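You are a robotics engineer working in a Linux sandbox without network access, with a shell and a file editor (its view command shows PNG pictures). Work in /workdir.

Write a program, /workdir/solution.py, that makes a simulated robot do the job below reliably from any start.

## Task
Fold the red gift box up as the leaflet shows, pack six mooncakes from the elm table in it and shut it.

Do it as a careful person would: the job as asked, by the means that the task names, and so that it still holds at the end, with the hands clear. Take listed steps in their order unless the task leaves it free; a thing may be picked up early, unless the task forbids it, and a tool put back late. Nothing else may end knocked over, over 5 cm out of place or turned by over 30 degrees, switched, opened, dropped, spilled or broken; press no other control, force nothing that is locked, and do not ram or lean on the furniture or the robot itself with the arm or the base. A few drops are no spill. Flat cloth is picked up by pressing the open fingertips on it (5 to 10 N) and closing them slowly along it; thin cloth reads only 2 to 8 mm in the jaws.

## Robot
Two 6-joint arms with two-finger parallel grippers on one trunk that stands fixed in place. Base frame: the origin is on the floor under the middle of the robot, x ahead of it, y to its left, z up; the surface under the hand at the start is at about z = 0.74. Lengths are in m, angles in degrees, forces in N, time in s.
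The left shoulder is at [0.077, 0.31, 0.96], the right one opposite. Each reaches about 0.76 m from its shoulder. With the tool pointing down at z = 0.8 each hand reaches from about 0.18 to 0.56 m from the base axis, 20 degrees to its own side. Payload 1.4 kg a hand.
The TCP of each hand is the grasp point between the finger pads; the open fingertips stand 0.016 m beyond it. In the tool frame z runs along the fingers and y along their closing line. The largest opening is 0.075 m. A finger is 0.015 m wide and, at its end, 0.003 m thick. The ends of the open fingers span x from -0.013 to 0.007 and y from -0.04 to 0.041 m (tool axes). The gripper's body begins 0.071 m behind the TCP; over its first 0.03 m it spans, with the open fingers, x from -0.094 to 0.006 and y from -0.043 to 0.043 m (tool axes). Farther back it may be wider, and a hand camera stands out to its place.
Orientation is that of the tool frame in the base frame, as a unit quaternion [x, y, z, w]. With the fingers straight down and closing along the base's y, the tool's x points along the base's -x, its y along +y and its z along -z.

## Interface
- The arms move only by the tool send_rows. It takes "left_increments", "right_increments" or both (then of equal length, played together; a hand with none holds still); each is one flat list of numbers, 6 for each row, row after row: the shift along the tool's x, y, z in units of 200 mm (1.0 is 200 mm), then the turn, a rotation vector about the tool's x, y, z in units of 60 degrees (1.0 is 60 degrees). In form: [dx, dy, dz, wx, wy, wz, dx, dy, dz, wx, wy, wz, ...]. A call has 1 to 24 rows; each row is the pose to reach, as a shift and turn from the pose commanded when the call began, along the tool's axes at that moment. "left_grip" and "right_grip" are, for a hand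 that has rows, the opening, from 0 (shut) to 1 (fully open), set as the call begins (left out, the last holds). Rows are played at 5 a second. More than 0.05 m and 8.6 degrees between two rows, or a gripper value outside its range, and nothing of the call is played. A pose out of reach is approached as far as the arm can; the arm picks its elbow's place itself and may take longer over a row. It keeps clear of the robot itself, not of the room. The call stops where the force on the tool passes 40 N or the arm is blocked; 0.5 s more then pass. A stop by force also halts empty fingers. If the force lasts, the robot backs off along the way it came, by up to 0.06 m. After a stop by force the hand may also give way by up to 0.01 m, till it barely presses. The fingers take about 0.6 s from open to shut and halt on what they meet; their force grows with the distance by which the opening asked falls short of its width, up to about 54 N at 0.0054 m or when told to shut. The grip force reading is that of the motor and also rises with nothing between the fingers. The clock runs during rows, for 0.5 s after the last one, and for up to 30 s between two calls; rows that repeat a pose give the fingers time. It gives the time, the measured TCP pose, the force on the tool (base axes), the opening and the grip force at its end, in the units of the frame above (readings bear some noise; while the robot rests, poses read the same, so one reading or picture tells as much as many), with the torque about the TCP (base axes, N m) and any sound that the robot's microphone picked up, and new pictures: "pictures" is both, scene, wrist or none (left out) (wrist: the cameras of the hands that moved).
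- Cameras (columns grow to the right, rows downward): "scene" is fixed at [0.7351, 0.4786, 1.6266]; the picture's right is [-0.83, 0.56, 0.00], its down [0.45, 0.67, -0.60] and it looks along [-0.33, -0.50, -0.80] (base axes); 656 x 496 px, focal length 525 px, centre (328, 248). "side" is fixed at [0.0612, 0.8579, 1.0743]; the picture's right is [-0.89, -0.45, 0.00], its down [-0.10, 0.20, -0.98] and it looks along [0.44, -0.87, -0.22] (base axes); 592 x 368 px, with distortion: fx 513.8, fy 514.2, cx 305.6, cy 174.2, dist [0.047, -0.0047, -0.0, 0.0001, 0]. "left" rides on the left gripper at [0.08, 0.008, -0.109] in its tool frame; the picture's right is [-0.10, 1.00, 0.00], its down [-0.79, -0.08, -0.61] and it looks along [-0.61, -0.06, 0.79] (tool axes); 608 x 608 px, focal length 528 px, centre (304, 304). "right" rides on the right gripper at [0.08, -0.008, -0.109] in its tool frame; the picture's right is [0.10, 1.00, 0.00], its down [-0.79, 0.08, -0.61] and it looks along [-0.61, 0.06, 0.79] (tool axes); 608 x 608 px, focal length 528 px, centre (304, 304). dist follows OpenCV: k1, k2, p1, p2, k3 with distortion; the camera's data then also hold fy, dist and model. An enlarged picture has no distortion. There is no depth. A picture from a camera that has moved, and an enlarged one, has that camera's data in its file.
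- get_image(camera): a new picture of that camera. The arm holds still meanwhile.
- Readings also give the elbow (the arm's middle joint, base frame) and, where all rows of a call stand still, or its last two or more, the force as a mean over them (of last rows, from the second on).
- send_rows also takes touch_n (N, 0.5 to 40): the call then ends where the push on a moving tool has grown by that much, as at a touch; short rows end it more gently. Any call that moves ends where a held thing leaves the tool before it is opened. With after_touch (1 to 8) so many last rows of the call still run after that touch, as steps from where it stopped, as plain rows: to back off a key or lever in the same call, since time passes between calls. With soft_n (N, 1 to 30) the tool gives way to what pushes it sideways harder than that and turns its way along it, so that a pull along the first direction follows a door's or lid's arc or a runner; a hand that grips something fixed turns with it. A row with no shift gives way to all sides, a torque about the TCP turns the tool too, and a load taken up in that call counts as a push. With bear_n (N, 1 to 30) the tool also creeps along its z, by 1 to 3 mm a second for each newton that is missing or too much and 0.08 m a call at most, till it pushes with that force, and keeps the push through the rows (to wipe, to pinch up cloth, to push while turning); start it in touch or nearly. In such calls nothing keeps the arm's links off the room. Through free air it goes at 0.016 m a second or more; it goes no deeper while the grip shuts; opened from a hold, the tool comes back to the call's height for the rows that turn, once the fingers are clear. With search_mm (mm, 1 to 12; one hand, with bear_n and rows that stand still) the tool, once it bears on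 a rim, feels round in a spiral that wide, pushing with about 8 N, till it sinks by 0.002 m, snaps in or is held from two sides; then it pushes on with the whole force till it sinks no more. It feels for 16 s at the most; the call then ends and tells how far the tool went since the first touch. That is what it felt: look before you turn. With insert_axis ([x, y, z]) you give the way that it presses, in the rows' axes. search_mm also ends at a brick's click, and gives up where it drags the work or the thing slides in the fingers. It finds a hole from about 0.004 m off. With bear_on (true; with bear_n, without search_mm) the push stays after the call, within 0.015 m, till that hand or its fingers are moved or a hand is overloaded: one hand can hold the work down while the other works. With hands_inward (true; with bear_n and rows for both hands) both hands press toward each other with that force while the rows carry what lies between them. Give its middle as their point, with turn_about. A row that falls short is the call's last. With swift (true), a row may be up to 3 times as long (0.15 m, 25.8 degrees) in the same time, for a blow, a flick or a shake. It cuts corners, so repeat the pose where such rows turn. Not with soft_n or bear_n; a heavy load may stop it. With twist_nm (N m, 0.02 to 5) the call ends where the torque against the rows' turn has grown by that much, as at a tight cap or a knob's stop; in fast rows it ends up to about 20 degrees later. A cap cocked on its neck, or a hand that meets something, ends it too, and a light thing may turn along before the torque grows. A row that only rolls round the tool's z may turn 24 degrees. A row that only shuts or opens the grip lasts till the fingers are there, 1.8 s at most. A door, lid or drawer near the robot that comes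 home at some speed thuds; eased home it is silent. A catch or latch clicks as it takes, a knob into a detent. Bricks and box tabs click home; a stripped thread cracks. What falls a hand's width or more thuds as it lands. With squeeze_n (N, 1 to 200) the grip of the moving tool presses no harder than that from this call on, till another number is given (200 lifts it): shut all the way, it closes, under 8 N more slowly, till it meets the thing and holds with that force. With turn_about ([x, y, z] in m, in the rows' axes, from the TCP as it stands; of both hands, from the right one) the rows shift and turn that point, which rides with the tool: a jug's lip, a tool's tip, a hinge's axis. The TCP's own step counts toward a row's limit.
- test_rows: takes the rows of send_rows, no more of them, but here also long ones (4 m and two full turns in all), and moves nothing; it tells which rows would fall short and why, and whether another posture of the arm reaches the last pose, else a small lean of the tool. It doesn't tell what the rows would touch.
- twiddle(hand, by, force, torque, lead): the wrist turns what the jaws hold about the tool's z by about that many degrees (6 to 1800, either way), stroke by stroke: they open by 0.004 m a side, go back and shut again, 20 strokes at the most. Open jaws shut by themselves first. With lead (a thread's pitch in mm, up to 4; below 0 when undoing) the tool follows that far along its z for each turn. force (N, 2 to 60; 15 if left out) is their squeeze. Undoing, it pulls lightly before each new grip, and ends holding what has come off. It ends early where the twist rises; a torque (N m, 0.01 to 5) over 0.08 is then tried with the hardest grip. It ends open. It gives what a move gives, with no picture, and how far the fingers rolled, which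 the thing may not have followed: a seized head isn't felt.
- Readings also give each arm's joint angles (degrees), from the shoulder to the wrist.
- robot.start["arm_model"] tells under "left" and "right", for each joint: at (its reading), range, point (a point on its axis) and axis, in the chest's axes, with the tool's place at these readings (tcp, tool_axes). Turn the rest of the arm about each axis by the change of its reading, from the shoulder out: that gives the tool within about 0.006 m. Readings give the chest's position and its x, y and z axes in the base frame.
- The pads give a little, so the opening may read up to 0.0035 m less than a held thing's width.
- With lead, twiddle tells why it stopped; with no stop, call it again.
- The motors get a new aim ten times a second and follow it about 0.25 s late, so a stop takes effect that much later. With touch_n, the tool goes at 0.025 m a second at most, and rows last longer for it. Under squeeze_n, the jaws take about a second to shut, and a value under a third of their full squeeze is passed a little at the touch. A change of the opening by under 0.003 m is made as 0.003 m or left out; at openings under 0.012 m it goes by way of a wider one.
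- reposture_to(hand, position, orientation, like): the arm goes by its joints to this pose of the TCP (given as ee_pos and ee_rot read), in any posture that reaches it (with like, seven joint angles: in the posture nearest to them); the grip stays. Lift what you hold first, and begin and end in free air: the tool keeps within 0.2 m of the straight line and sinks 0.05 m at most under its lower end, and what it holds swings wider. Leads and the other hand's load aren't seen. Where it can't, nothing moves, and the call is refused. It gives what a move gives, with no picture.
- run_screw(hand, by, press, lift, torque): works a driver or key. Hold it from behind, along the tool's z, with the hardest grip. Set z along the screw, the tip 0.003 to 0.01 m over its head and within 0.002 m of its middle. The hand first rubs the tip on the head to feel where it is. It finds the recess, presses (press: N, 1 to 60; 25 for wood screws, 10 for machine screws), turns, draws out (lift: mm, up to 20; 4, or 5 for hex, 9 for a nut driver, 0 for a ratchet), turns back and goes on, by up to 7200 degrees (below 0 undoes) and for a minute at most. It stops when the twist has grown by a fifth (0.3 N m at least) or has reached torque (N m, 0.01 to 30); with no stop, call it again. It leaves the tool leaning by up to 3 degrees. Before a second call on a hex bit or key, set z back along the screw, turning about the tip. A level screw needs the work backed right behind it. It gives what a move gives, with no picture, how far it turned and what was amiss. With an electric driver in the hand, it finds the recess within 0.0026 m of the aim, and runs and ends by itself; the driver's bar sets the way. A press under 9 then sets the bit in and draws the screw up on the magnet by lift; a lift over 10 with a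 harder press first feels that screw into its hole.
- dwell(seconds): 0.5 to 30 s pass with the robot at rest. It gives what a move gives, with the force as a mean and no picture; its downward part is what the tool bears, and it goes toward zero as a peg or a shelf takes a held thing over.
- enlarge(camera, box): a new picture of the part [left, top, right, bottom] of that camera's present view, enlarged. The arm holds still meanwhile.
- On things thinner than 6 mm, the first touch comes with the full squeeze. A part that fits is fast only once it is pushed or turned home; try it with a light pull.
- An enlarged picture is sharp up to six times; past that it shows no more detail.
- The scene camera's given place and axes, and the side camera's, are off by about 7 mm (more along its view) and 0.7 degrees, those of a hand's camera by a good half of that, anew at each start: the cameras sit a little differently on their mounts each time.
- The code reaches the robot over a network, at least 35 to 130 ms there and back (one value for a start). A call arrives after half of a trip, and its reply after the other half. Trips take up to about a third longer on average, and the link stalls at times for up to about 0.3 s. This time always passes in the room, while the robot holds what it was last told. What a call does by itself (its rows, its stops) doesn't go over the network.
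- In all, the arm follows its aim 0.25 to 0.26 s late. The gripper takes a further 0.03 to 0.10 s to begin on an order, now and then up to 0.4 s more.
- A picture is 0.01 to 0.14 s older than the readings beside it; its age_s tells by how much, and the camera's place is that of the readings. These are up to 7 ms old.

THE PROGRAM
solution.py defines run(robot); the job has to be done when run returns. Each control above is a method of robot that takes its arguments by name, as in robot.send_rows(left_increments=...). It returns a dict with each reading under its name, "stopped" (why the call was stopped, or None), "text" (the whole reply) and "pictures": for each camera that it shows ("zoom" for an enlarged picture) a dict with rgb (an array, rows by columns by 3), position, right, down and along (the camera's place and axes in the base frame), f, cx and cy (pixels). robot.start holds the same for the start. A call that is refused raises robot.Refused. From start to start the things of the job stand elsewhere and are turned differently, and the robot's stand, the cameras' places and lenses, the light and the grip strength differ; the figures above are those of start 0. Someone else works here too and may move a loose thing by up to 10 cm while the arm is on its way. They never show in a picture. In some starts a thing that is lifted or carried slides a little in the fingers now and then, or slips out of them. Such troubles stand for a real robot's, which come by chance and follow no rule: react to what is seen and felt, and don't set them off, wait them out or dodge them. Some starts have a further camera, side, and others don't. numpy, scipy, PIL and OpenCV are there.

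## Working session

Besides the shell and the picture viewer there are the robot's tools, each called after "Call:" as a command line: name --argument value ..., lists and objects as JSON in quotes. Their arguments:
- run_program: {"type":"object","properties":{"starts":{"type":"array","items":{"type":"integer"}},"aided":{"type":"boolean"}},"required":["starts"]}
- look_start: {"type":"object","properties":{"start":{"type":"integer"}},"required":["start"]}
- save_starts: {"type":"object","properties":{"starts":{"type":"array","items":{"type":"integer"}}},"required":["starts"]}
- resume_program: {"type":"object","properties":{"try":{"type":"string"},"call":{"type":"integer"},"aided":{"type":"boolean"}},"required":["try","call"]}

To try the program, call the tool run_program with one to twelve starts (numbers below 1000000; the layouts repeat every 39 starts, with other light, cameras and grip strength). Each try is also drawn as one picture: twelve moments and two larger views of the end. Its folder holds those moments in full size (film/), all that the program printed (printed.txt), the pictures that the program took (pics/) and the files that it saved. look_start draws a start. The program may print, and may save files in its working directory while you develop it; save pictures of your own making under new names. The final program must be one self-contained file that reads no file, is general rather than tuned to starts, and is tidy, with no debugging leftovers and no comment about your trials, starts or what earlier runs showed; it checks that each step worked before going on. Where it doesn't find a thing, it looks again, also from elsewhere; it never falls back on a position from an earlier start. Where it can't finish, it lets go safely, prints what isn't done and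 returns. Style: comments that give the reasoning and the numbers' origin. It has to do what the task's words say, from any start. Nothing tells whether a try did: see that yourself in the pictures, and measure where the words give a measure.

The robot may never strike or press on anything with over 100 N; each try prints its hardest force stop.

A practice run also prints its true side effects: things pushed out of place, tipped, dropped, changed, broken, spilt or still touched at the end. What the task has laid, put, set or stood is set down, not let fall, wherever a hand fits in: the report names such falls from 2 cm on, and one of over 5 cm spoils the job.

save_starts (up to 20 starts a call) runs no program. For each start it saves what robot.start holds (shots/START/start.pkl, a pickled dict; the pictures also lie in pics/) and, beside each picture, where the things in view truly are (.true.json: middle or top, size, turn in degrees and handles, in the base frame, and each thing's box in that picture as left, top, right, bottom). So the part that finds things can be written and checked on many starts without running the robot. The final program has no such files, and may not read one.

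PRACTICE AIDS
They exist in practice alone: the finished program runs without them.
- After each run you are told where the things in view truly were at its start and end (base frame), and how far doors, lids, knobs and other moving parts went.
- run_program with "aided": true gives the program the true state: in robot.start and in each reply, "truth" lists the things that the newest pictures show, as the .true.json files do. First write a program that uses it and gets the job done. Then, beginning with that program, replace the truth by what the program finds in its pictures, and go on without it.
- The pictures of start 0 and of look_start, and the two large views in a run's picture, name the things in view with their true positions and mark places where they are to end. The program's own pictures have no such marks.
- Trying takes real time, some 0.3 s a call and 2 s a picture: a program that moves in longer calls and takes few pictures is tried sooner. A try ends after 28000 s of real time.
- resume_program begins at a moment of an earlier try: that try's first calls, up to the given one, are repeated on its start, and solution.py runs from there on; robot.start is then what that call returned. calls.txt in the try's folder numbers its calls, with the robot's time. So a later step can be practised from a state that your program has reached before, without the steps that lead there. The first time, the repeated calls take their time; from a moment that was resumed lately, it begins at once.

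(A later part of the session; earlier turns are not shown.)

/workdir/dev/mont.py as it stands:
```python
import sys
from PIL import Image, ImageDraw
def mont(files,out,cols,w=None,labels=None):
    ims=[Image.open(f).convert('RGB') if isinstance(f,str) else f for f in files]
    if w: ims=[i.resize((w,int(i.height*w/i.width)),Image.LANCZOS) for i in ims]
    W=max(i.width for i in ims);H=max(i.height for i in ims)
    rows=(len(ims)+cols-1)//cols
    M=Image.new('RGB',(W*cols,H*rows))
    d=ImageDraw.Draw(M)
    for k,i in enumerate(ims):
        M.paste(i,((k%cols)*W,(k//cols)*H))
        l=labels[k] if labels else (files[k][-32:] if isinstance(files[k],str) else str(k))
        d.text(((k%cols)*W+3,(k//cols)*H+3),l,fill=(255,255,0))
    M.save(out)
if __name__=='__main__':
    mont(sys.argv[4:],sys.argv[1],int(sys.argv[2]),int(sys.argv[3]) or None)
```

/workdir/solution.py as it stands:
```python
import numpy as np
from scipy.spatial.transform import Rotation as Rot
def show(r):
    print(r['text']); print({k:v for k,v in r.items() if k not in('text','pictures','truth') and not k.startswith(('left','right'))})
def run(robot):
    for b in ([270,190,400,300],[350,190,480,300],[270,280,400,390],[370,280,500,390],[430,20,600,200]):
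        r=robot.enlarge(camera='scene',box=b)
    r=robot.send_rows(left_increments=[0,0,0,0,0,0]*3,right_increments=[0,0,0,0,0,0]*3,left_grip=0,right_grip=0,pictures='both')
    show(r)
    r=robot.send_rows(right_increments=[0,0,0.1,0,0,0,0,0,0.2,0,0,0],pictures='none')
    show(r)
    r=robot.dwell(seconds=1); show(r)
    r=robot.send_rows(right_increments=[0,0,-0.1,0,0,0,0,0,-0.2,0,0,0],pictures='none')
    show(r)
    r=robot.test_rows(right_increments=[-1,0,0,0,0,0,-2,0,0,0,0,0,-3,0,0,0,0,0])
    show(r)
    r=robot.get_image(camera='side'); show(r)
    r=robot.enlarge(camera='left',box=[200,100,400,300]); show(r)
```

Call:
run_program --starts '[1]'

```text
start 1: the program ran to its end; ended at 6 s after 12 calls; force stops 0; side effects: none; picture: runs/005_start1/film.png
truly, at the start (base frame, m): red gift box middle [0.494, 0.066, 0.741], turned -157.0 degrees; mooncake middle [0.676, 0.338, 0.753], turned -5.0 degrees; red gift box inside top [0.495, 0.065, 0.743], turned -157.0 degrees; mooncake middle [0.532, 0.292, 0.753], turned -56.0 degrees; mooncake middle [0.38, 0.31, 0.753], turned -88.0 degrees; mooncake middle [0.54, -0.277, 0.753], turned -25.0 degrees; mooncake middle [0.661, -0.288, 0.753], turned 48.0 degrees; mooncake middle [0.375, -0.226, 0.753], turned -69.0 degrees; red gift box right back ear middle [0.423, -0.066, 0.741], turned to 0.0 degrees (shut 90.0, open 0.0); red gift box right side middle [0.386, 0.021, 0.741], turned to 0.0 degrees (shut 90.0, open 0.0); red gift box right lid wing middle [0.467, -0.148, 0.741], turned to 0.0 degrees (shut 90.0, open 0.0); red gift box right front ear middle [0.349, 0.11, 0.741], turned to 0.0 degrees (shut 90.0, open 0.0); red gift box back wall middle [0.531, -0.021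, 0.741], turned to -0.0 degrees (shut 90.0, open 0.0); green lead middle [0.443, 0.495, 0.742]; red gift box lid middle [0.565, -0.104, 0.741], turned to 0.0 degrees (shut 90.0, open 0.0); wide green plug middle [0.422, 0.609, 0.744], turned -107.0 degrees
truly, at the end (base frame, m): red gift box middle [0.494, 0.066, 0.741], turned -157.0 degrees; mooncake middle [0.676, 0.338, 0.753], turned -5.0 degrees; red gift box inside top [0.495, 0.065, 0.743], turned -157.0 degrees; mooncake middle [0.532, 0.292, 0.753], turned -56.0 degrees; mooncake middle [0.38, 0.31, 0.753], turned -88.0 degrees; mooncake middle [0.54, -0.277, 0.753], turned -25.0 degrees; mooncake middle [0.661, -0.288, 0.753], turned 48.0 degrees; mooncake middle [0.375, -0.226, 0.753], turned -69.0 degrees; red gift box right back ear middle [0.423, -0.066, 0.741], turned to 0.0 degrees (shut 90.0, open 0.0); red gift box right side middle [0.386, 0.021, 0.741], turned to 0.0 degrees (shut 90.0, open 0.0); red gift box right lid wing middle [0.467, -0.148, 0.741], turned to 0.0 degrees (shut 90.0, open 0.0); red gift box right front ear middle [0.349, 0.11, 0.741], turned to 0.0 degrees (shut 90.0, open 0.0); red gift box back wall middle [0.531, -0.021, 0.741], turned to -0.0 degrees (shut 90.0, open 0.0); green lead middle [0.443, 0.495, 0.742]; red gift box lid middle [0.565, -0.104, 0.741], turned to 0.0 degrees (shut 90.0, open 0.0); wide green plug middle [0.422, 0.609, 0.744], turned -107.0 degrees
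truly, parts that move: red gift box right back ear turns from 90 (shut) to 0 (open) degrees: 0 at the start, 0 to 0 on the way, 0 at the end; red gift box right side turns from 90 (shut) to 0 (open) degrees: 0 at the start, 0 to 0 on the way, 0 at the end; red gift box right lid wing turns from 90 (shut) to 0 (open) degrees: 0 at the start, 0 to 0 on the way, 0 at the end; red gift box right front ear turns from 90 (shut) to 0 (open) degrees: 0 at the start, 0 to 0 on the way, 0 at the end; red gift box back wall turns from 90 (shut) to 0 (open) degrees: -0 at the start, -0 to -0 on the way, -0 at the end; red gift box lid turns from 90 (shut) to 0 (open) degrees: 0 at the start, 0 to 0 on the way, 0 at the end
w: [0.1561, -0.2369, 1.2061]
right joints allow a turn about the tool's z of: [80.0, -160.0]
chest position: [0.0002, -0.0001, 0.96]
chest axes: [[1.0, 0.0, 0.0], [0.0, 1.0, 0.0], [0.0, 0.0, 1.0]]
{'stopped': None, 'time': 2.9, 'chest position': [0.0002, -0.0001, 0.96], 'chest axes': [[1.0, 0.0, 0.0], [0.0, 1.0, 0.0], [0.0, 0.0, 1.0]]}
time: 4.4
left_ee_pos: [0.2507, 0.4766, 0.996]
left_ee_rot: [-0.001, 1.0, 0.006, 0.0]
left_ft_force: [0.0, -0.5, -0.7]
left_mean force: [0.02, -0.24, 0.1]
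left_wrist_torque: [0.01, -0.03, -0.03]
left_width: 0.0
left_grasp_force: 39.2
left_joint angles: [-36.6, 4.4, 0.0, 96.4, 78.8, 90.5, -36.5]
left_elbow: [0.0919, 0.3241, 1.223]
right_ee_pos: [0.3182, -0.1005, 0.9127]
right_ee_rot: [-0.001, 1.0, 0.0, 0.001]
right_ft_force: [0.3, -0.6, 0.0]
right_mean force: [-0.05, 0.35, 0.26]
right_wrist_torque: [0.0, -0.01, 0.01]
right_width: 0.0
right_grasp_force: 39.0
right_joint angles: [33.5, 21.1, 0.0, 94.9, 63.9, 90.1, 33.4]
right_elbow: [0.1561, -0.236, 1.206]
chest position: [0.0002, -0.0001, 0.96]
chest axes: [[1.0, 0.0, 0.0], [0.0, 1.0, 0.0], [0.0, 0.0, 1.0]]
{'stopped': None, 'time': 4.4, 'chest position': [0.0002, -0.0001, 0.96], 'chest axes': [[1.0, 0.0, 0.0], [0.0, 1.0, 0.0], [0.0, 0.0, 1.0]]}
time: 5.4
left_ee_pos: [0.2507, 0.4766, 0.996]
left_ee_rot: [-0.001, 1.0, 0.006, 0.0]
left_ft_force: [-0.3, -0.8, -0.5]
left_wrist_torque: [-0.01, -0.01, -0.02]
left_width: 0.0
left_grasp_force: 39.4
left_joint angles: [-36.6, 4.4, 0.0, 96.4, 78.8, 90.5, -36.5]
left_elbow: [0.0919, 0.3241, 1.223]
right_ee_pos: [0.3169, -0.1011, 0.9481]
right_ee_rot: [-0.003, 1.0, -0.003, -0.004]
right_ft_force: [-0.9, -0.7, -1.2]
right_wrist_torque: [-0.02, -0.02, 0.0]
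right_width: 0.0
right_grasp_force: 38.5
right_joint angles: [33.5, 20.3, 0.0, 87.8, 72.4, 90.1, 33.3]
right_elbow: [0.1531, -0.2381, 1.208]
right joints allow a turn about the tool's z of: [80.0, -160.0]
chest position: [0.0002, -0.0001, 0.96]
chest axes: [[1.0, 0.0, 0.0], [0.0, 1.0, 0.0], [0.0, 0.0, 1.0]]
{'stopped': None, 'time': 5.4, 'chest position': [0.0002, -0.0001, 0.96], 'chest axes': [[1.0, 0.0, 0.0], [0.0, 1.0, 0.0], [0.0, 0.0, 1.0]]}
right hand would fall short: row 1, 2, 3 (row 1: joint 4 at its end (1 is at the shoulder); short by 0.088 m and 0.0 degrees; no clear posture reaches the last pose from here)
{'stopped': None}
taken
{'stopped': None, 'taken': ''}
3.04 times; it has an f, cx and cy of its own
{'stopped': None, '3.04 times; it has an f, cx and cy of its own': ''}
```

```bash
cd /workdir && grep -E "^(time|right_ee|left_ee|right_width)" runs/005_start1/printed.txt | head -12; ls runs/005_start1/pics/*.png; python3 dev/mont.py view/a.png 3 0 runs/005_start1/pics/{005_zoom,006_left,006_right,006_scene,007_side,008_zoom}.png
```

```text
time: 1.9
left_ee_pos: [0.2507, 0.4766, 0.996]
left_ee_rot: [-0.001, 1.0, 0.006, 0.0]
right_ee_pos: [0.3179, -0.1007, 0.9512]
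right_ee_rot: [-0.002, 1.0, -0.002, 0.0]
right_width: 0.0
time: 2.9
left_ee_pos: [0.2507, 0.4766, 0.996]
left_ee_rot: [-0.001, 1.0, 0.006, 0.0]
right_ee_pos: [0.3184, -0.1006, 0.9126]
right_ee_rot: [-0.001, 1.0, 0.0, 0.002]
right_width: 0.0
runs/005_start1/pics/000_left.png
runs/005_start1/pics/000_right.png
runs/005_start1/pics/000_scene.png
runs/005_start1/pics/000_side.png
runs/005_start1/pics/001_zoom.png
runs/005_start1/pics/002_zoom.png
runs/005_start1/pics/003_zoom.png
runs/005_start1/pics/004_zoom.png
runs/005_start1/pics/005_zoom.png
runs/005_start1/pics/006_left.png
runs/005_start1/pics/006_right.png
runs/005_start1/pics/006_scene.png
runs/005_start1/pics/011_side.png
runs/005_start1/pics/012_zoom.pngTraceback (most recent call last):
  File "/workdir/dev/mont.py", line 16, in <module>
    mont(sys.argv[4:],sys.argv[1],int(sys.argv[2]),int(sys.argv[3]) or None)
    ~~~~^^^^^^^^^^^^^^^^^^^^^^^^^^^^^^^^^^^^^^^^^^^^^^^^^^^^^^^^^^^^^^^^^^^^
  File "/workdir/dev/mont.py", line 4, in mont
    ims=[Image.open(f).convert('RGB') if isinstance(f,str) else f for f in files]
         ~~~~~~~~~~^^^
    fp = builtins.open(filename, "rb")
FileNotFoundError: [Errno 2] No such file or directory: 'runs/005_start1/pics/007_side.png'
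```

View /workdir/view/a.png

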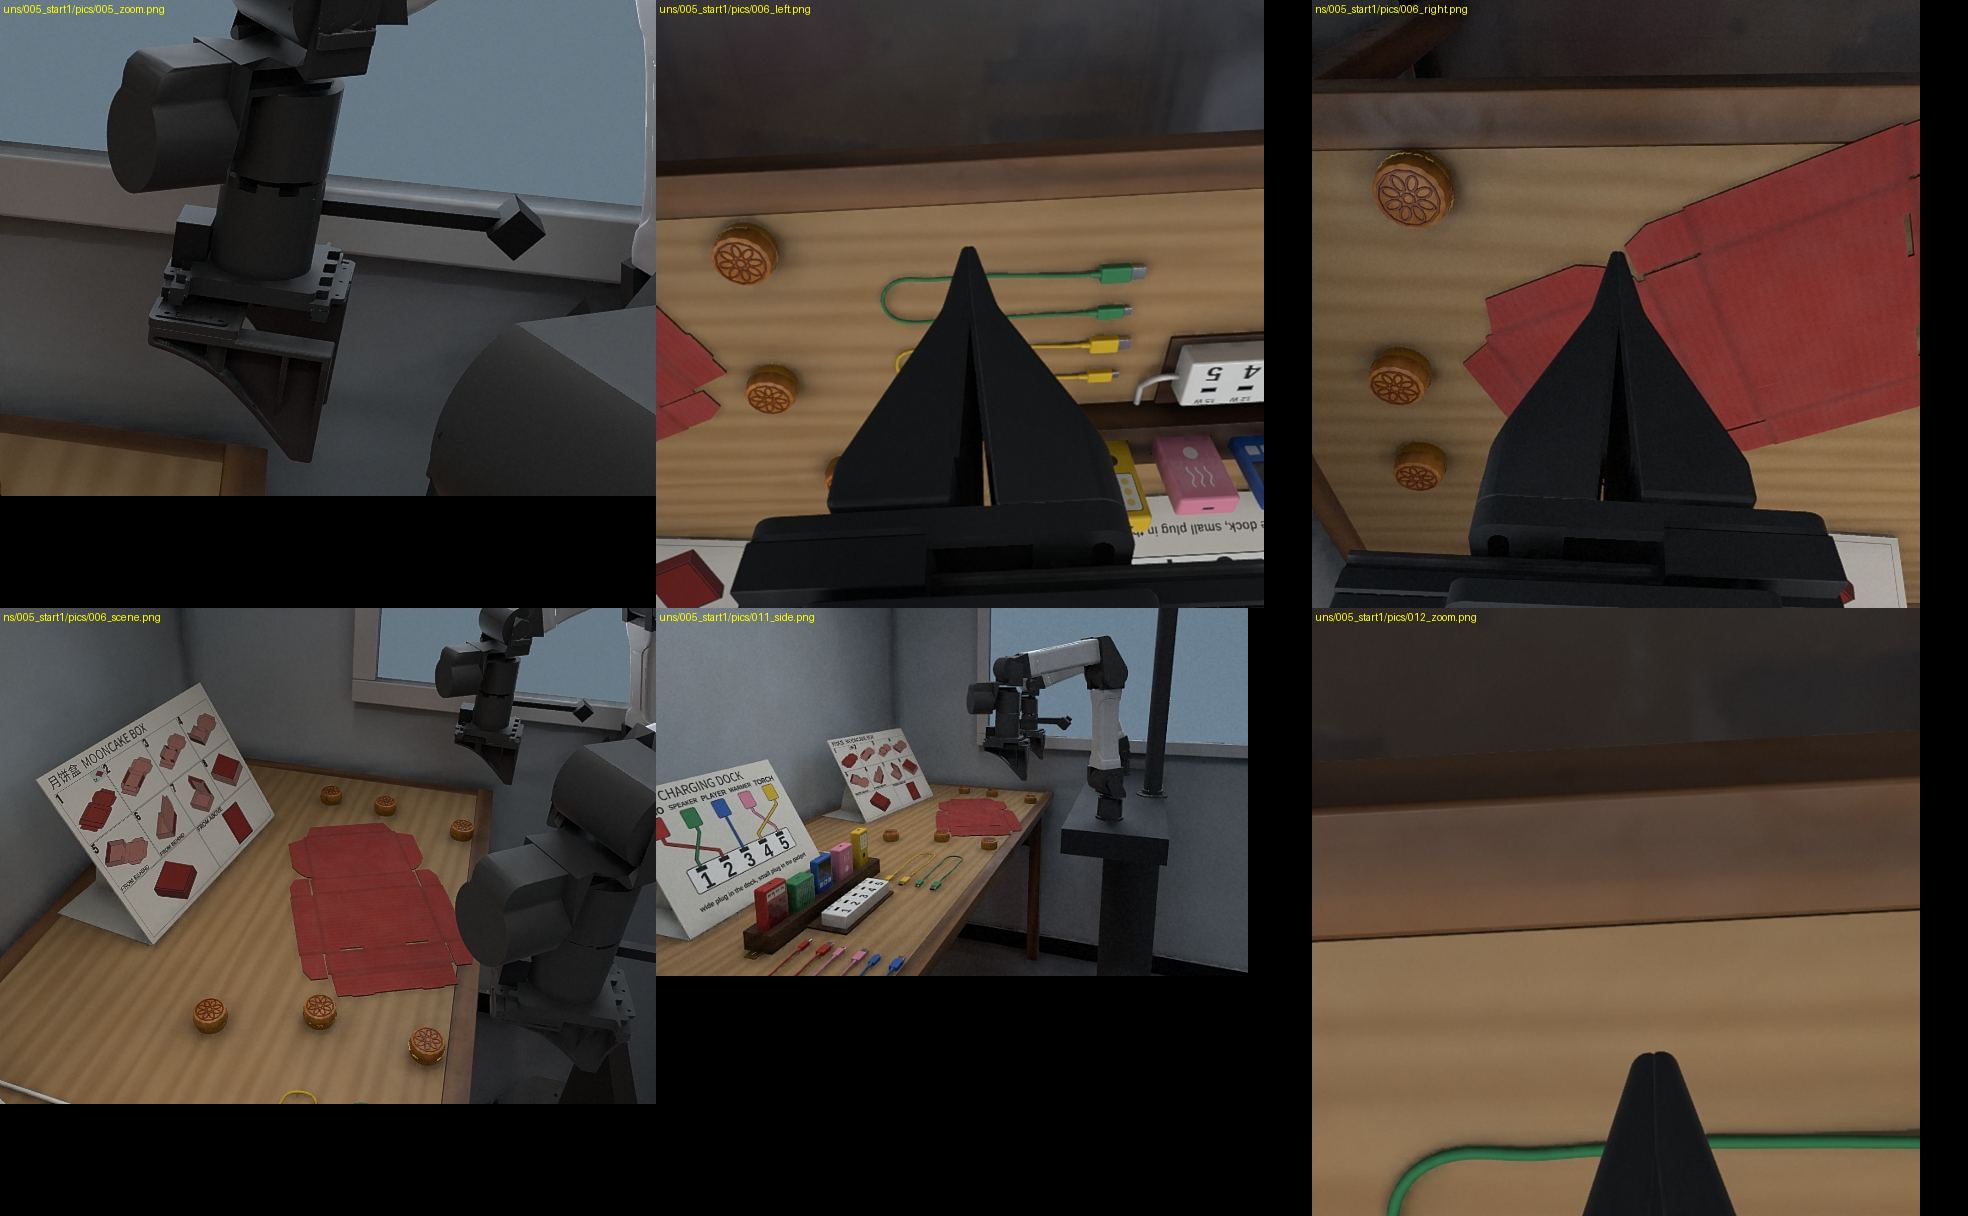

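```bash
cd /workdir && cat > dev/rect.py <<'E'
import json,glob,cv2,numpy as np
def K(c): return np.array([[c['f'],0,c['cx']],[0,c['f'],c['cy']],[0,0,1]])
def R(c): return np.array([c['right'],c['down'],c['along']])
S=4.0
W,H=int(320*S),int(490*S)
a=np.radians(-157); ctr=np.array([0.494,0.066,0.743])
ex=np.array([np.cos(a),np.sin(a),0]);ey=np.array([-np.sin(a),np.cos(a),0])
out=np.zeros((H,W,3),np.uint8)
for f in ['runs/003_start1/pics/006_zoom.png']+sorted(glob.glob('runs/005_start1/pics/00[1-4]_zoom.png')):
    c=json.load(open(f[:-4]+'.json'));im=cv2.imread(f)
    o=ctr-0.160*ex+0.305*ey
    M=K(c)@R(c)@np.stack([ex/S/1000,-ey/S/1000,o-np.array(c['position'])],1)
    w=cv2.warpPerspective(im,M,(W,H),flags=cv2.INTER_CUBIC|cv2.WARP_INVERSE_MAP); m=cv2.warpPerspective(np.ones(im.shape[:2],np.uint8),M,(W,H),flags=cv2.WARP_INVERSE_MAP)
    m=cv2.erode(m,np.ones((9,9)))
    out[m>0]=w[m>0]
cv2.imwrite('view/a.png',np.clip(out*1.7,0,255).astype(np.uint8))
E
python3 dev/rect.py
```

```text
(no output)
```

View /workdir/view/a.png

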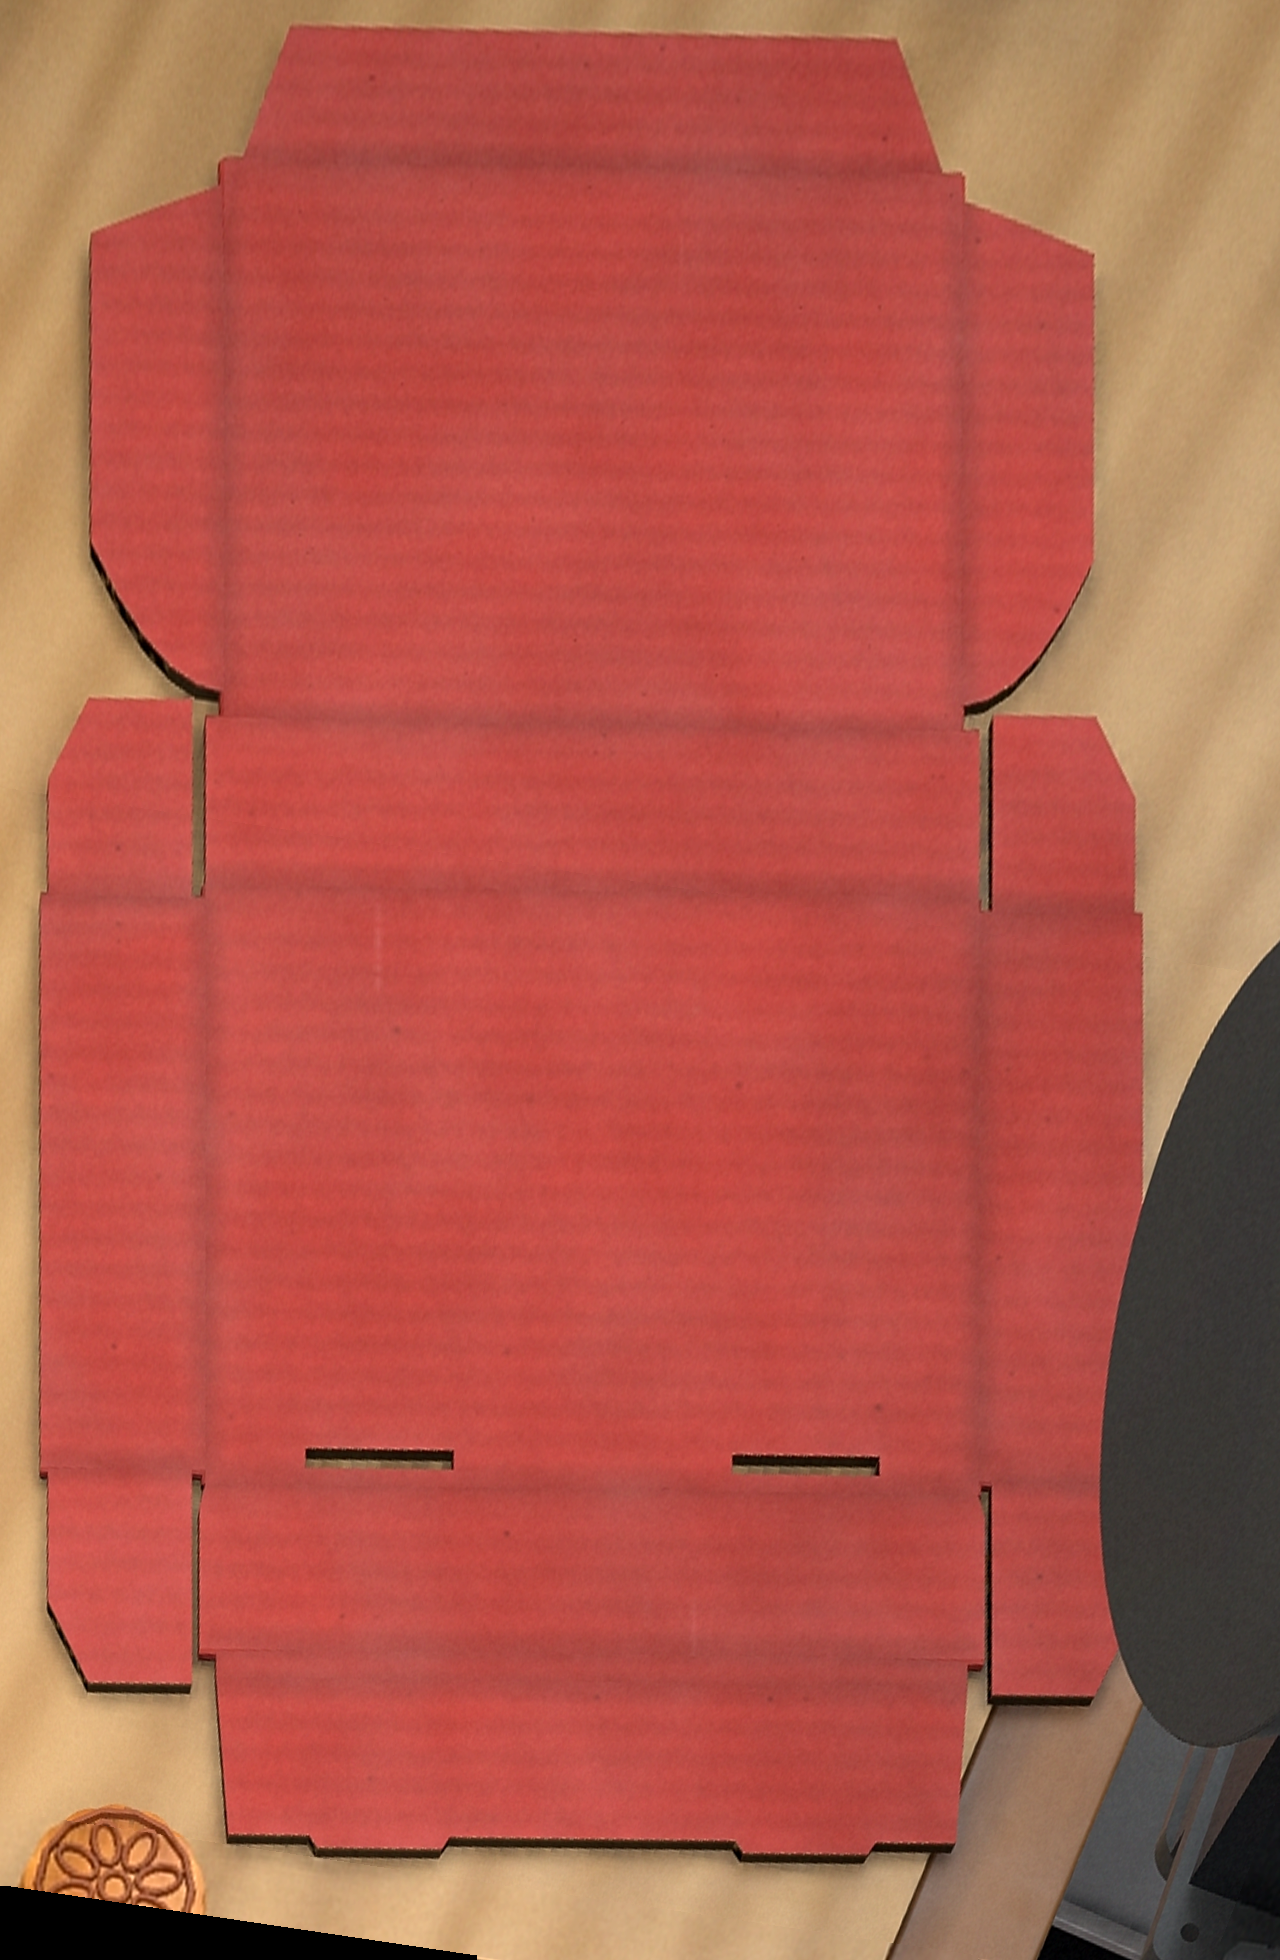

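```bash
cd /workdir && cat > dev/core.py <<'E'
import numpy as np
import cv2
from scipy.optimize import least_squares
from scipy.spatial.transform import Rotation

X, Y, Z = np.eye(3)
SIDES = ("left", "right")


def unit(v):
    v = np.asarray(v, float)
    return v / np.linalg.norm(v)


def rot(vector):
    """Rotation matrix of a rotation vector in radians."""
    return cv2.Rodrigues(np.asarray(vector, float))[0]


def turn(axis, degrees):
    return rot(unit(axis) * np.radians(degrees))


def rotvec(matrix):
    return Rotation.from_matrix(matrix).as_rotvec()


def pose(rotation=None, position=(0, 0, 0)):
    T = np.eye(4)
    if rotation is not None:
        T[:3, :3] = rotation
    T[:3, 3] = position
    return T


def inverse(T):
    return pose(T[:3, :3].T, -T[:3, :3].T @ T[:3, 3])


def apply(T, points):
    return np.asarray(points, float) @ T[:3, :3].T + T[:3, 3]


def about(point, rotation):
    """The motion that turns about a point."""
    point = np.asarray(point, float)
    return pose(rotation, point - rotation @ point)


def nudge(six):
    return pose(rot(six[3:6]), six[:3])


def blend(A, B, share):
    R = A[:3, :3] @ rot(share * rotvec(A[:3, :3].T @ B[:3, :3]))
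    return pose(R, A[:3, 3] + share * (B[:3, 3] - A[:3, 3]))


def gap(A, B):
    """Distance in metres and angle in degrees between two poses."""
    return (np.linalg.norm(A[:3, 3] - B[:3, 3]),
            np.degrees(np.linalg.norm(rotvec(A[:3, :3].T @ B[:3, :3]))))


def aim(along, camera_side):
    """Tool axes with the fingers along a direction and the tool's x (the camera) toward a side."""
    z = unit(along)
    x = unit(np.asarray(camera_side, float) - z * np.dot(camera_side, z))
    return np.column_stack([x, np.cross(z, x), z])


def angle_about(a, b, axis):
    return np.degrees(np.arctan2(np.dot(np.cross(a, b), axis),
                                 np.dot(a, b) - np.dot(a, axis) * np.dot(b, axis)))


class Chain:
    """The six joints of an arm, from robot.start["arm_model"]."""

    def __init__(self, model, chest):
        used = [0, 1, 3, 4, 5, 6]
        self.used = used
        self.at = np.array(model["at"])[used]
        self.range = np.array(model["range"])[used]
        self.point = apply(chest, np.array(model["point"])[used])
        self.axis = np.array([unit(chest[:3, :3] @ model["axis"][k]) for k in used])
        axes = Rotation.from_matrix(np.array(model["tool_axes"]).T).as_matrix()
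        self.tool = chest @ pose(axes, model["tcp"])
        p, a = self.point, self.axis
        # The last two axes meet in the wrist point, which makes the inverse a closed form.
        self.wrist = p[5] + a[5] * np.dot(p[4] - p[5], a[5])
        self.wrist_in_tool = apply(inverse(self.tool), self.wrist)

    def frames(self, q):
        T, out = np.eye(4), []
        for point, axis, angle in zip(self.point, self.axis, np.radians(q - self.at)):
            T = T @ about(point, rot(axis * angle))
            out.append(T)
        return out

    def forward(self, q):
        return self.frames(q)[-1] @ self.tool

    def joints(self, T):
        """Joint angles (elbow up) for a tool pose, or None beyond the arm's length."""
        p, a = self.point, self.axis
        wrist = apply(T, self.wrist_in_tool)
        q = np.zeros(6)
        q[0] = angle_about(self.wrist - p[0], wrist - p[0], a[0])
        back = about(p[0], turn(a[0], -q[0]))
        T, wrist, n = back @ T, apply(back, wrist), a[1]
        link = T[:3, 2] - n * np.dot(T[:3, 2], n)
        if np.linalg.norm(link) < 1e-3:
            return None
        pitch = angle_about(self.wrist - p[3], link, n)
        reach = wrist - turn(n, pitch) @ (self.wrist - p[3]) - p[1]
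        upper, fore = p[2] - p[1], p[3] - p[2]
        lu, lf, d = (np.linalg.norm(np.cross(v, n)) for v in (upper, fore, reach))
        bend = (d * d - lu * lu - lf * lf) / (2 * lu * lf)
        if abs(bend) > 1:
            return None
        elbow = np.degrees(np.arccos(bend)) - angle_about(upper, fore, n)
        q[1] = angle_about(upper + turn(n, elbow) @ fore, reach, n)
        q[2] = elbow * np.sign(np.dot(a[2], n))
        q[3] = (pitch - q[1] - elbow) * np.sign(np.dot(a[3], n))
        R = turn(n, -pitch) @ T[:3, :3]
        q[4] = angle_about(self.tool[:3, 2], R[:, 2], a[4])
        q[5] = angle_about(self.tool[:3, 0], turn(a[4], -q[4]) @ R[:, 0], a[5])
        middle = self.range.mean(1)
        return (self.at + q - middle + 180) % 360 - 180 + middle

    def margin(self, T):
        """Degrees left to the nearest joint limit; negative where the pose is out of reach."""
        q = self.joints(T)
        if q is None:
            return -90.0
        return float(min((q - self.range[:, 0]).min(), (self.range[:, 1] - q).min()))


class View:
    """A picture with its pinhole model; T is the camera's pose (x right, y down, z along)."""

    def __init__(self, data):
        self.rgb = data.get("rgb")
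        self.f, self.centre = data["f"], np.array([data["cx"], data["cy"]], float)
        axes = np.column_stack([data["right"], data["down"], data["along"]])
        self.T = pose(Rotation.from_matrix(axes).as_matrix(), data["position"])

    def project(self, points, T=None):
        local = apply(inverse(self.T if T is None else T), points)
        # Pixel centres lie at whole numbers in the array, at halves in the camera's data.
        return self.f * local[..., :2] / np.maximum(local[..., 2:], 1e-3) + self.centre - 0.5

    def rays(self, pixels, T=None):
        flat = (np.asarray(pixels, float) + 0.5 - self.centre) / self.f
        local = np.concatenate([flat, np.ones_like(flat[..., :1])], -1)
        return local @ (self.T if T is None else T)[:3, :3].T

    def on_level(self, pixels, height, T=None):
        T = self.T if T is None else T
        rays = self.rays(pixels, T)
        return T[:3, 3] + rays * (height - T[2, 3]) / rays[..., 2:]
E
cat > dev/t1.py <<'E'
import pickle,sys
sys.path.insert(0,'dev')
from core import *
s=pickle.load(open('shots/0/start.pkl','rb'))
chest=pose(np.array(s['chest axes']).T,s['chest position'])
for side in SIDES:
    c=Chain(s['arm_model'][side],chest)
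    print(c.wrist_in_tool, gap(c.forward(c.at),pose(Rotation.from_quat(s[side+'_ee_rot']).as_matrix(),s[side+'_ee_pos'])))
    rng=np.random.default_rng(0)
    for i in range(5):
        q=c.at+rng.uniform(-40,40,6)
        print(np.round(c.joints(c.forward(q))-q,2))
c=Chain(s['arm_model']['left'],chest)
print(np.round(c.point,4))
# radial reach for a given outward tilt at z
for z in (0.76,0.80,0.85,0.9,0.95):
  for tilt in (-30,-15,0,15,30,45,60):
    ok=[r for r in np.arange(0.1,0.9,0.01) if c.margin(pose(aim([np.sin(np.radians(tilt)),0,-np.cos(np.radians(tilt))],-X),[0.06+r,0.3,z]))>3]
    print(z,tilt,(round(min(ok),2),round(max(ok),2)) if ok else None,end=' | ')
  print()
E
python3 dev/t1.py | sed 's/np.float64//g'
```

```text
[-4.40144268e-02  4.32732896e-05 -1.66353374e-01] ((0.00029999999999996696), (0.09636436969320572))
[-0.   -0.01  0.01 -0.02 -0.   -0.01]
[ 0.   -0.   -0.01 -0.01 -0.   -0.01]
[-0.   -0.01  0.   -0.01 -0.   -0.01]
[-0.   -0.01  0.01 -0.02 -0.   -0.  ]
[-0.   -0.   -0.   -0.01  0.   -0.01]
[-4.39741444e-02 -2.20766934e-05 -1.66246479e-01] ((0.00022360679774985505), (0.04619024367244298))
[ 0.   -0.01  0.02 -0.03  0.   -0.01]
[ 0.   -0.   -0.   -0.02 -0.   -0.01]
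[ 0.   -0.01  0.01 -0.02  0.   -0.01]
[ 0.   -0.01  0.02 -0.03  0.   -0.01]
[-0.   -0.   -0.   -0.01  0.   -0.01]
[[0.0599 0.2999 0.9191]
 [0.0773 0.3098 0.96  ]
 [0.0994 0.3223 1.2228]
 [0.3185 0.4466 1.2366]
 [0.3533 0.4664 1.1629]
 [0.319  0.4475 1.1273]]
0.76 -30 ((0.1), (0.34)) | 0.76 -15 ((0.1), (0.42)) | 0.76 0 ((0.1), (0.49)) | 0.76 15 ((0.13), (0.55)) | 0.76 30 ((0.2), (0.61)) | 0.76 45 ((0.26), (0.67)) | 0.76 60 ((0.33), (0.72)) | 
0.8 -30 ((0.1), (0.33)) | 0.8 -15 ((0.1), (0.41)) | 0.8 0 ((0.1), (0.48)) | 0.8 15 ((0.1), (0.54)) | 0.8 30 ((0.18), (0.61)) | 0.8 45 ((0.25), (0.67)) | 0.8 60 ((0.31), (0.72)) | 
0.85 -30 ((0.1), (0.3)) | 0.85 -15 ((0.1), (0.39)) | 0.85 0 ((0.1), (0.47)) | 0.85 15 ((0.1), (0.53)) | 0.85 30 ((0.1), (0.6)) | 0.85 45 ((0.2), (0.66)) | 0.85 60 ((0.3), (0.72)) | 
0.9 -30 ((0.1), (0.24)) | 0.9 -15 ((0.1), (0.35)) | 0.9 0 ((0.1), (0.44)) | 0.9 15 ((0.1), (0.52)) | 0.9 30 ((0.1), (0.58)) | 0.9 45 ((0.12), (0.65)) | 0.9 60 ((0.19), (0.71)) | 
0.95 -30 None | 0.95 -15 ((0.1), (0.28)) | 0.95 0 ((0.1), (0.4)) | 0.95 15 ((0.1), (0.49)) | 0.95 30 ((0.1), (0.56)) | 0.95 45 ((0.1), (0.63)) | 0.95 60 ((0.17), (0.7)) | 
```

```bash
cd /workdir && cat > dev/rig0.py <<'E'
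import pickle
class H:
    pass
class Rig:
    def __init__(self,robot,saved=None):
        self.robot=robot; self.log=[]; self.n=0
        s=robot.start
        self.h={}
        if saved:
            saved=pickle.loads(saved); self.__dict__.update({k:v for k,v in saved.items() if k!='h'})
        else:
            self.model=s['arm_model']; self.chest=pose(np.array(s['chest axes']).T,s['chest position'])
        for side in SIDES:
            h=H(); h.side=side; h.chain=Chain(self.model[side],self.chest); self.h[side]=h
        self.take(s)
        for side in SIDES:
            self.h[side].cmd=saved['h'][side] if saved else self.h[side].read.copy()
        self.out=open('out.txt','w')
    def say(self,*a):
        print(self.n,*[np.round(x,4).tolist() if isinstance(x,(np.ndarray,float,np.floating)) else x for x in a],file=self.out,flush=True)
    def checkpoint(self,name):
        d={k:v for k,v in self.__dict__.items() if k not in('robot','log','h','out','last')}
        d['h']={s:self.h[s].cmd for s in SIDES}
        pickle.dump(d,open('cp_%s.pkl'%name,'wb')); self.say('checkpoint',name,'call',self.n)
    def take(self,r):
        self.last=r
        for side,h in self.h.items():
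            if side+'_ee_pos' in r:
                h.read=pose(Rotation.from_quat(r[side+'_ee_rot']).as_matrix(),r[side+'_ee_pos'])
                h.q=np.array(r[side+'_joint angles'])[h.chain.used]
                h.force=np.array(r.get(side+'_mean force',r[side+'_ft_force'])); h.width=r[side+'_width']; h.torque=np.array(r[side+'_wrist_torque'])
    def call(self,name,**kw):
        r=getattr(self.robot,name)(**kw); self.n+=1
        self.take(r)
        if r.get('stopped'): self.say('STOPPED',r['stopped'])
        for k in r:
            if 'sound' in k or 'heard' in k: self.say(k,r[k])
        self.log.append(dict(n=self.n,name=name,kw=kw,r={k:v for k,v in r.items() if k!='pictures'},cmd={s:h.cmd.copy() for s,h in self.h.items()},read={s:h.read.copy() for s,h in self.h.items()},q={s:h.q.copy() for s,h in self.h.items()}))
        return r
    def dump(self):
        pickle.dump(self.log,open('log.pkl','wb'))
    def line(self,A,B,step=0.03,deg=7.0):
        d,a=gap(A,B); n=max(1,int(np.ceil(max(d/step,a/deg))))
        return [blend(A,B,(k+1)/n) for k in range(n)]
    def play(self,paths,grips=None,pictures='none',**kw):
        n=max(len(p) for p in paths.values())
        paths={s:list(p)+[p[-1]]*(n-len(p)) for s,p in paths.items()}
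        for k in range(0,n,24):
            args=dict(kw); 
            for s,p in paths.items():
                h=self.h[s]; back=inverse(h.cmd); rows=[]
                for T in p[k:k+24]:
                    D=back@T; rows+=list(D[:3,3]/0.2)+list(rotvec(D[:3,:3])/np.radians(60))
                args[s+'_increments']=[float(v) for v in rows]
                h.cmd=p[k:k+24][-1].copy()
                if grips and s in grips and k==0: args[s+'_grip']=grips[s]
            if k+24>=n and pictures!='none': args['pictures']=pictures
            r=self.call('send_rows',**args)
            if r['stopped']:
                for s in paths: self.h[s].cmd=self.h[s].read.copy()
                break
        return r
    def go(self,side,*targets,step=0.03,deg=7.0,grip=None,hold=0,**kw):
        path=[];A=self.h[side].cmd
        for T in targets:
            m=self.h[side].chain.margin(T)
            if m<0: self.say('UNREACHABLE',side,T[:3,3],m)
            path+=self.line(A,T,step,deg);A=T
        return self.play({side:path+[A]*hold},None if grip is None else {side:grip},**kw)
    def radial(self,side,p,tilt=0,roll=0,lean=0):
        c=self.h[side].chain
        u=np.array(p,float)-c.point[0];u[2]=0;u=unit(u)
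        R=turn(u,lean)@aim(u*np.sin(np.radians(tilt))-Z*np.cos(np.radians(tilt)),-u)@turn(Z,roll)
        return pose(R,p)
def truth_box(r):
    for t in r['truth']:
        if t['name']=='red gift box': return pose(turn(Z,t['yaw']),[t['centre'][0],t['centre'][1],0.74])
def angles(r):
    return {t['name'][13:]:t['now'] for t in r.get('truth',[]) if 'now' in t}
E
cat > dev/mk.sh <<'E'
#!/bin/bash
# usage: mk.sh file... ; concatenates into solution.py
cd /workdir; cat "$@" > solution.py; python3 -c "import ast;ast.parse(open('solution.py').read())"
E
chmod +x dev/mk.sh
cat > dev/e1.py <<'E'
def run(robot):
    g=Rig(robot); B=truth_box(robot.start)
    rng=np.random.default_rng(1)
    try:
      for side in SIDES:
        h=g.h[side]; home=h.cmd.copy(); k=0
        other='left' if side=='right' else 'right'
        if side=='left': g.go('right',g.radial('right',[0.3,-0.35,0.95]))
        while k<20:
            p=apply(B,[rng.uniform(-.15,.15),rng.uniform(-.17,.25),rng.uniform(.04,.2)])
            T=g.radial(side,p,rng.uniform(-10,45),rng.uniform(-90,90),rng.uniform(-25,25))
            if h.chain.margin(T)<8: continue
            if min(h.chain.margin(t) for t in g.line(h.cmd,T))<2: continue
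            cam=T@np.array([0.08,0,-0.109,1]); d=T[:3,:3]@unit([-0.4,0,0.9])
            hit=apply(inverse(B),cam[:3]+d*(0.74-cam[2])/d[2])
            if d[2]>-0.5 or abs(hit[0])>0.12 or not -0.14<hit[1]<0.25: continue
            if apply(T,[-0.094,0,-0.06])[2]<0.78: continue
            r=g.go(side,T,grip=0.0,hold=1,pictures='wrist'); k+=1
            g.say(side,(h.read[:3,3]-h.cmd[:3,3])*1000,np.degrees(rotvec(h.read[:3,:3]@h.cmd[:3,:3].T)).round(1),(h.q-h.chain.joints(h.cmd)).round(1),h.force)
        g.go(side,g.radial(side,[0.3,0.35 if side=='left' else -0.35,0.95]))
    finally: g.dump()
E
dev/mk.sh dev/core.py dev/rig0.py dev/e1.py
```

```text
(no output)
```

Call:
run_program --starts '[3]' --aided true

```text
start 3: the program ran to its end; ended at 121 s after 44 calls; force stops 0; side effects: none; picture: runs/006_start3/film.png
truly, at the start (base frame, m): red gift box middle [0.36, -0.035, 0.741], turned -168.0 degrees; mooncake middle [0.397, -0.413, 0.753], turned 9.0 degrees; red gift box inside top [0.361, -0.036, 0.743], turned -168.0 degrees; mooncake middle [0.271, -0.362, 0.753], turned -62.0 degrees; mooncake middle [0.478, -0.385, 0.753], turned 19.0 degrees; mooncake middle [0.269, 0.192, 0.753], turned -98.0 degrees; mooncake middle [0.347, 0.198, 0.753], turned -50.0 degrees; mooncake middle [0.532, 0.181, 0.753], turned -4.0 degrees; red gift box right lid wing middle [0.294, -0.24, 0.741], turned to 0.0 degrees (shut 90.0, open 0.0); red gift box lid middle [0.398, -0.215, 0.741], turned to 0.0 degrees (shut 90.0, open 0.0); red gift box right back ear middle [0.265, -0.151, 0.741], turned to 0.0 degrees (shut 90.0, open 0.0); red gift box lid flap middle [0.416, -0.298, 0.741], turned to 0.0 degrees (shut 90.0, open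 0.0); red gift box right front ear middle [0.226, 0.036, 0.741], turned to 0.0 degrees (shut 90.0, open 0.0); red gift box back wall middle [0.38, -0.127, 0.741], turned to -0.0 degrees (shut 90.0, open 0.0); red gift box front wall middle [0.341, 0.058, 0.741], turned to -0.0 degrees (shut 90.0, open 0.0); red gift box wall top middle [0.336, 0.081, 0.741], turned to -0.0 degrees (shut 90.0, open 0.0)
truly, at the end (base frame, m): red gift box middle [0.36, -0.035, 0.741], turned -168.0 degrees; mooncake middle [0.397, -0.413, 0.753], turned 9.0 degrees; red gift box inside top [0.361, -0.036, 0.743], turned -168.0 degrees; mooncake middle [0.271, -0.362, 0.753], turned -62.0 degrees; mooncake middle [0.478, -0.385, 0.753], turned 19.0 degrees; mooncake middle [0.269, 0.192, 0.753], turned -98.0 degrees; mooncake middle [0.347, 0.198, 0.753], turned -50.0 degrees; mooncake middle [0.532, 0.181, 0.753], turned -4.0 degrees; red gift box right lid wing middle [0.294, -0.24, 0.741], turned to 0.0 degrees (shut 90.0, open 0.0); red gift box lid flap middle [0.416, -0.298, 0.741], turned to 0.0 degrees (shut 90.0, open 0.0); red gift box lid middle [0.398, -0.215, 0.741], turned to 0.0 degrees (shut 90.0, open 0.0); red gift box right back ear middle [0.265, -0.151, 0.741], turned to 0.0 degrees (shut 90.0, open 0.0); green lead middle [0.293, 0.395, 0.742]; red gift box back wall middle [0.38, -0.127, 0.741], turned to -0.0 degrees (shut 90.0, open 0.0); red gift box right front ear middle [0.226, 0.036, 0.741], turned to 0.0 degrees (shut 90.0, open 0.0); red gift box left lid wing middle [0.504, -0.196, 0.741], turned to 0.0 degrees (shut 90.0, open 0.0)
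truly, parts that move: red gift box right lid wing turns from 90 (shut) to 0 (open) degrees: 0 at the start, 0 to 0 on the way, 0 at the end; red gift box lid turns from 90 (shut) to 0 (open) degrees: 0 at the start, 0 to 0 on the way, 0 at the end; red gift box right back ear turns from 90 (shut) to 0 (open) degrees: 0 at the start, 0 to 0 on the way, 0 at the end; red gift box lid flap turns from 90 (shut) to 0 (open) degrees: 0 at the start, 0 to 0 on the way, 0 at the end; red gift box right front ear turns from 90 (shut) to 0 (open) degrees: 0 at the start, 0 to 0 on the way, 0 at the end; red gift box back wall turns from 90 (shut) to 0 (open) degrees: -0 at the start, -0 to -0 on the way, -0 at the end; red gift box front wall turns from 90 (shut) to 0 (open) degrees: -0 at the start, -0 to -0 on the way, -0 at the end; red gift box wall top turns from 90 (shut) to 0 (open) degrees: -0 at the start, -0 to -0 on the way, -0 at the end
```

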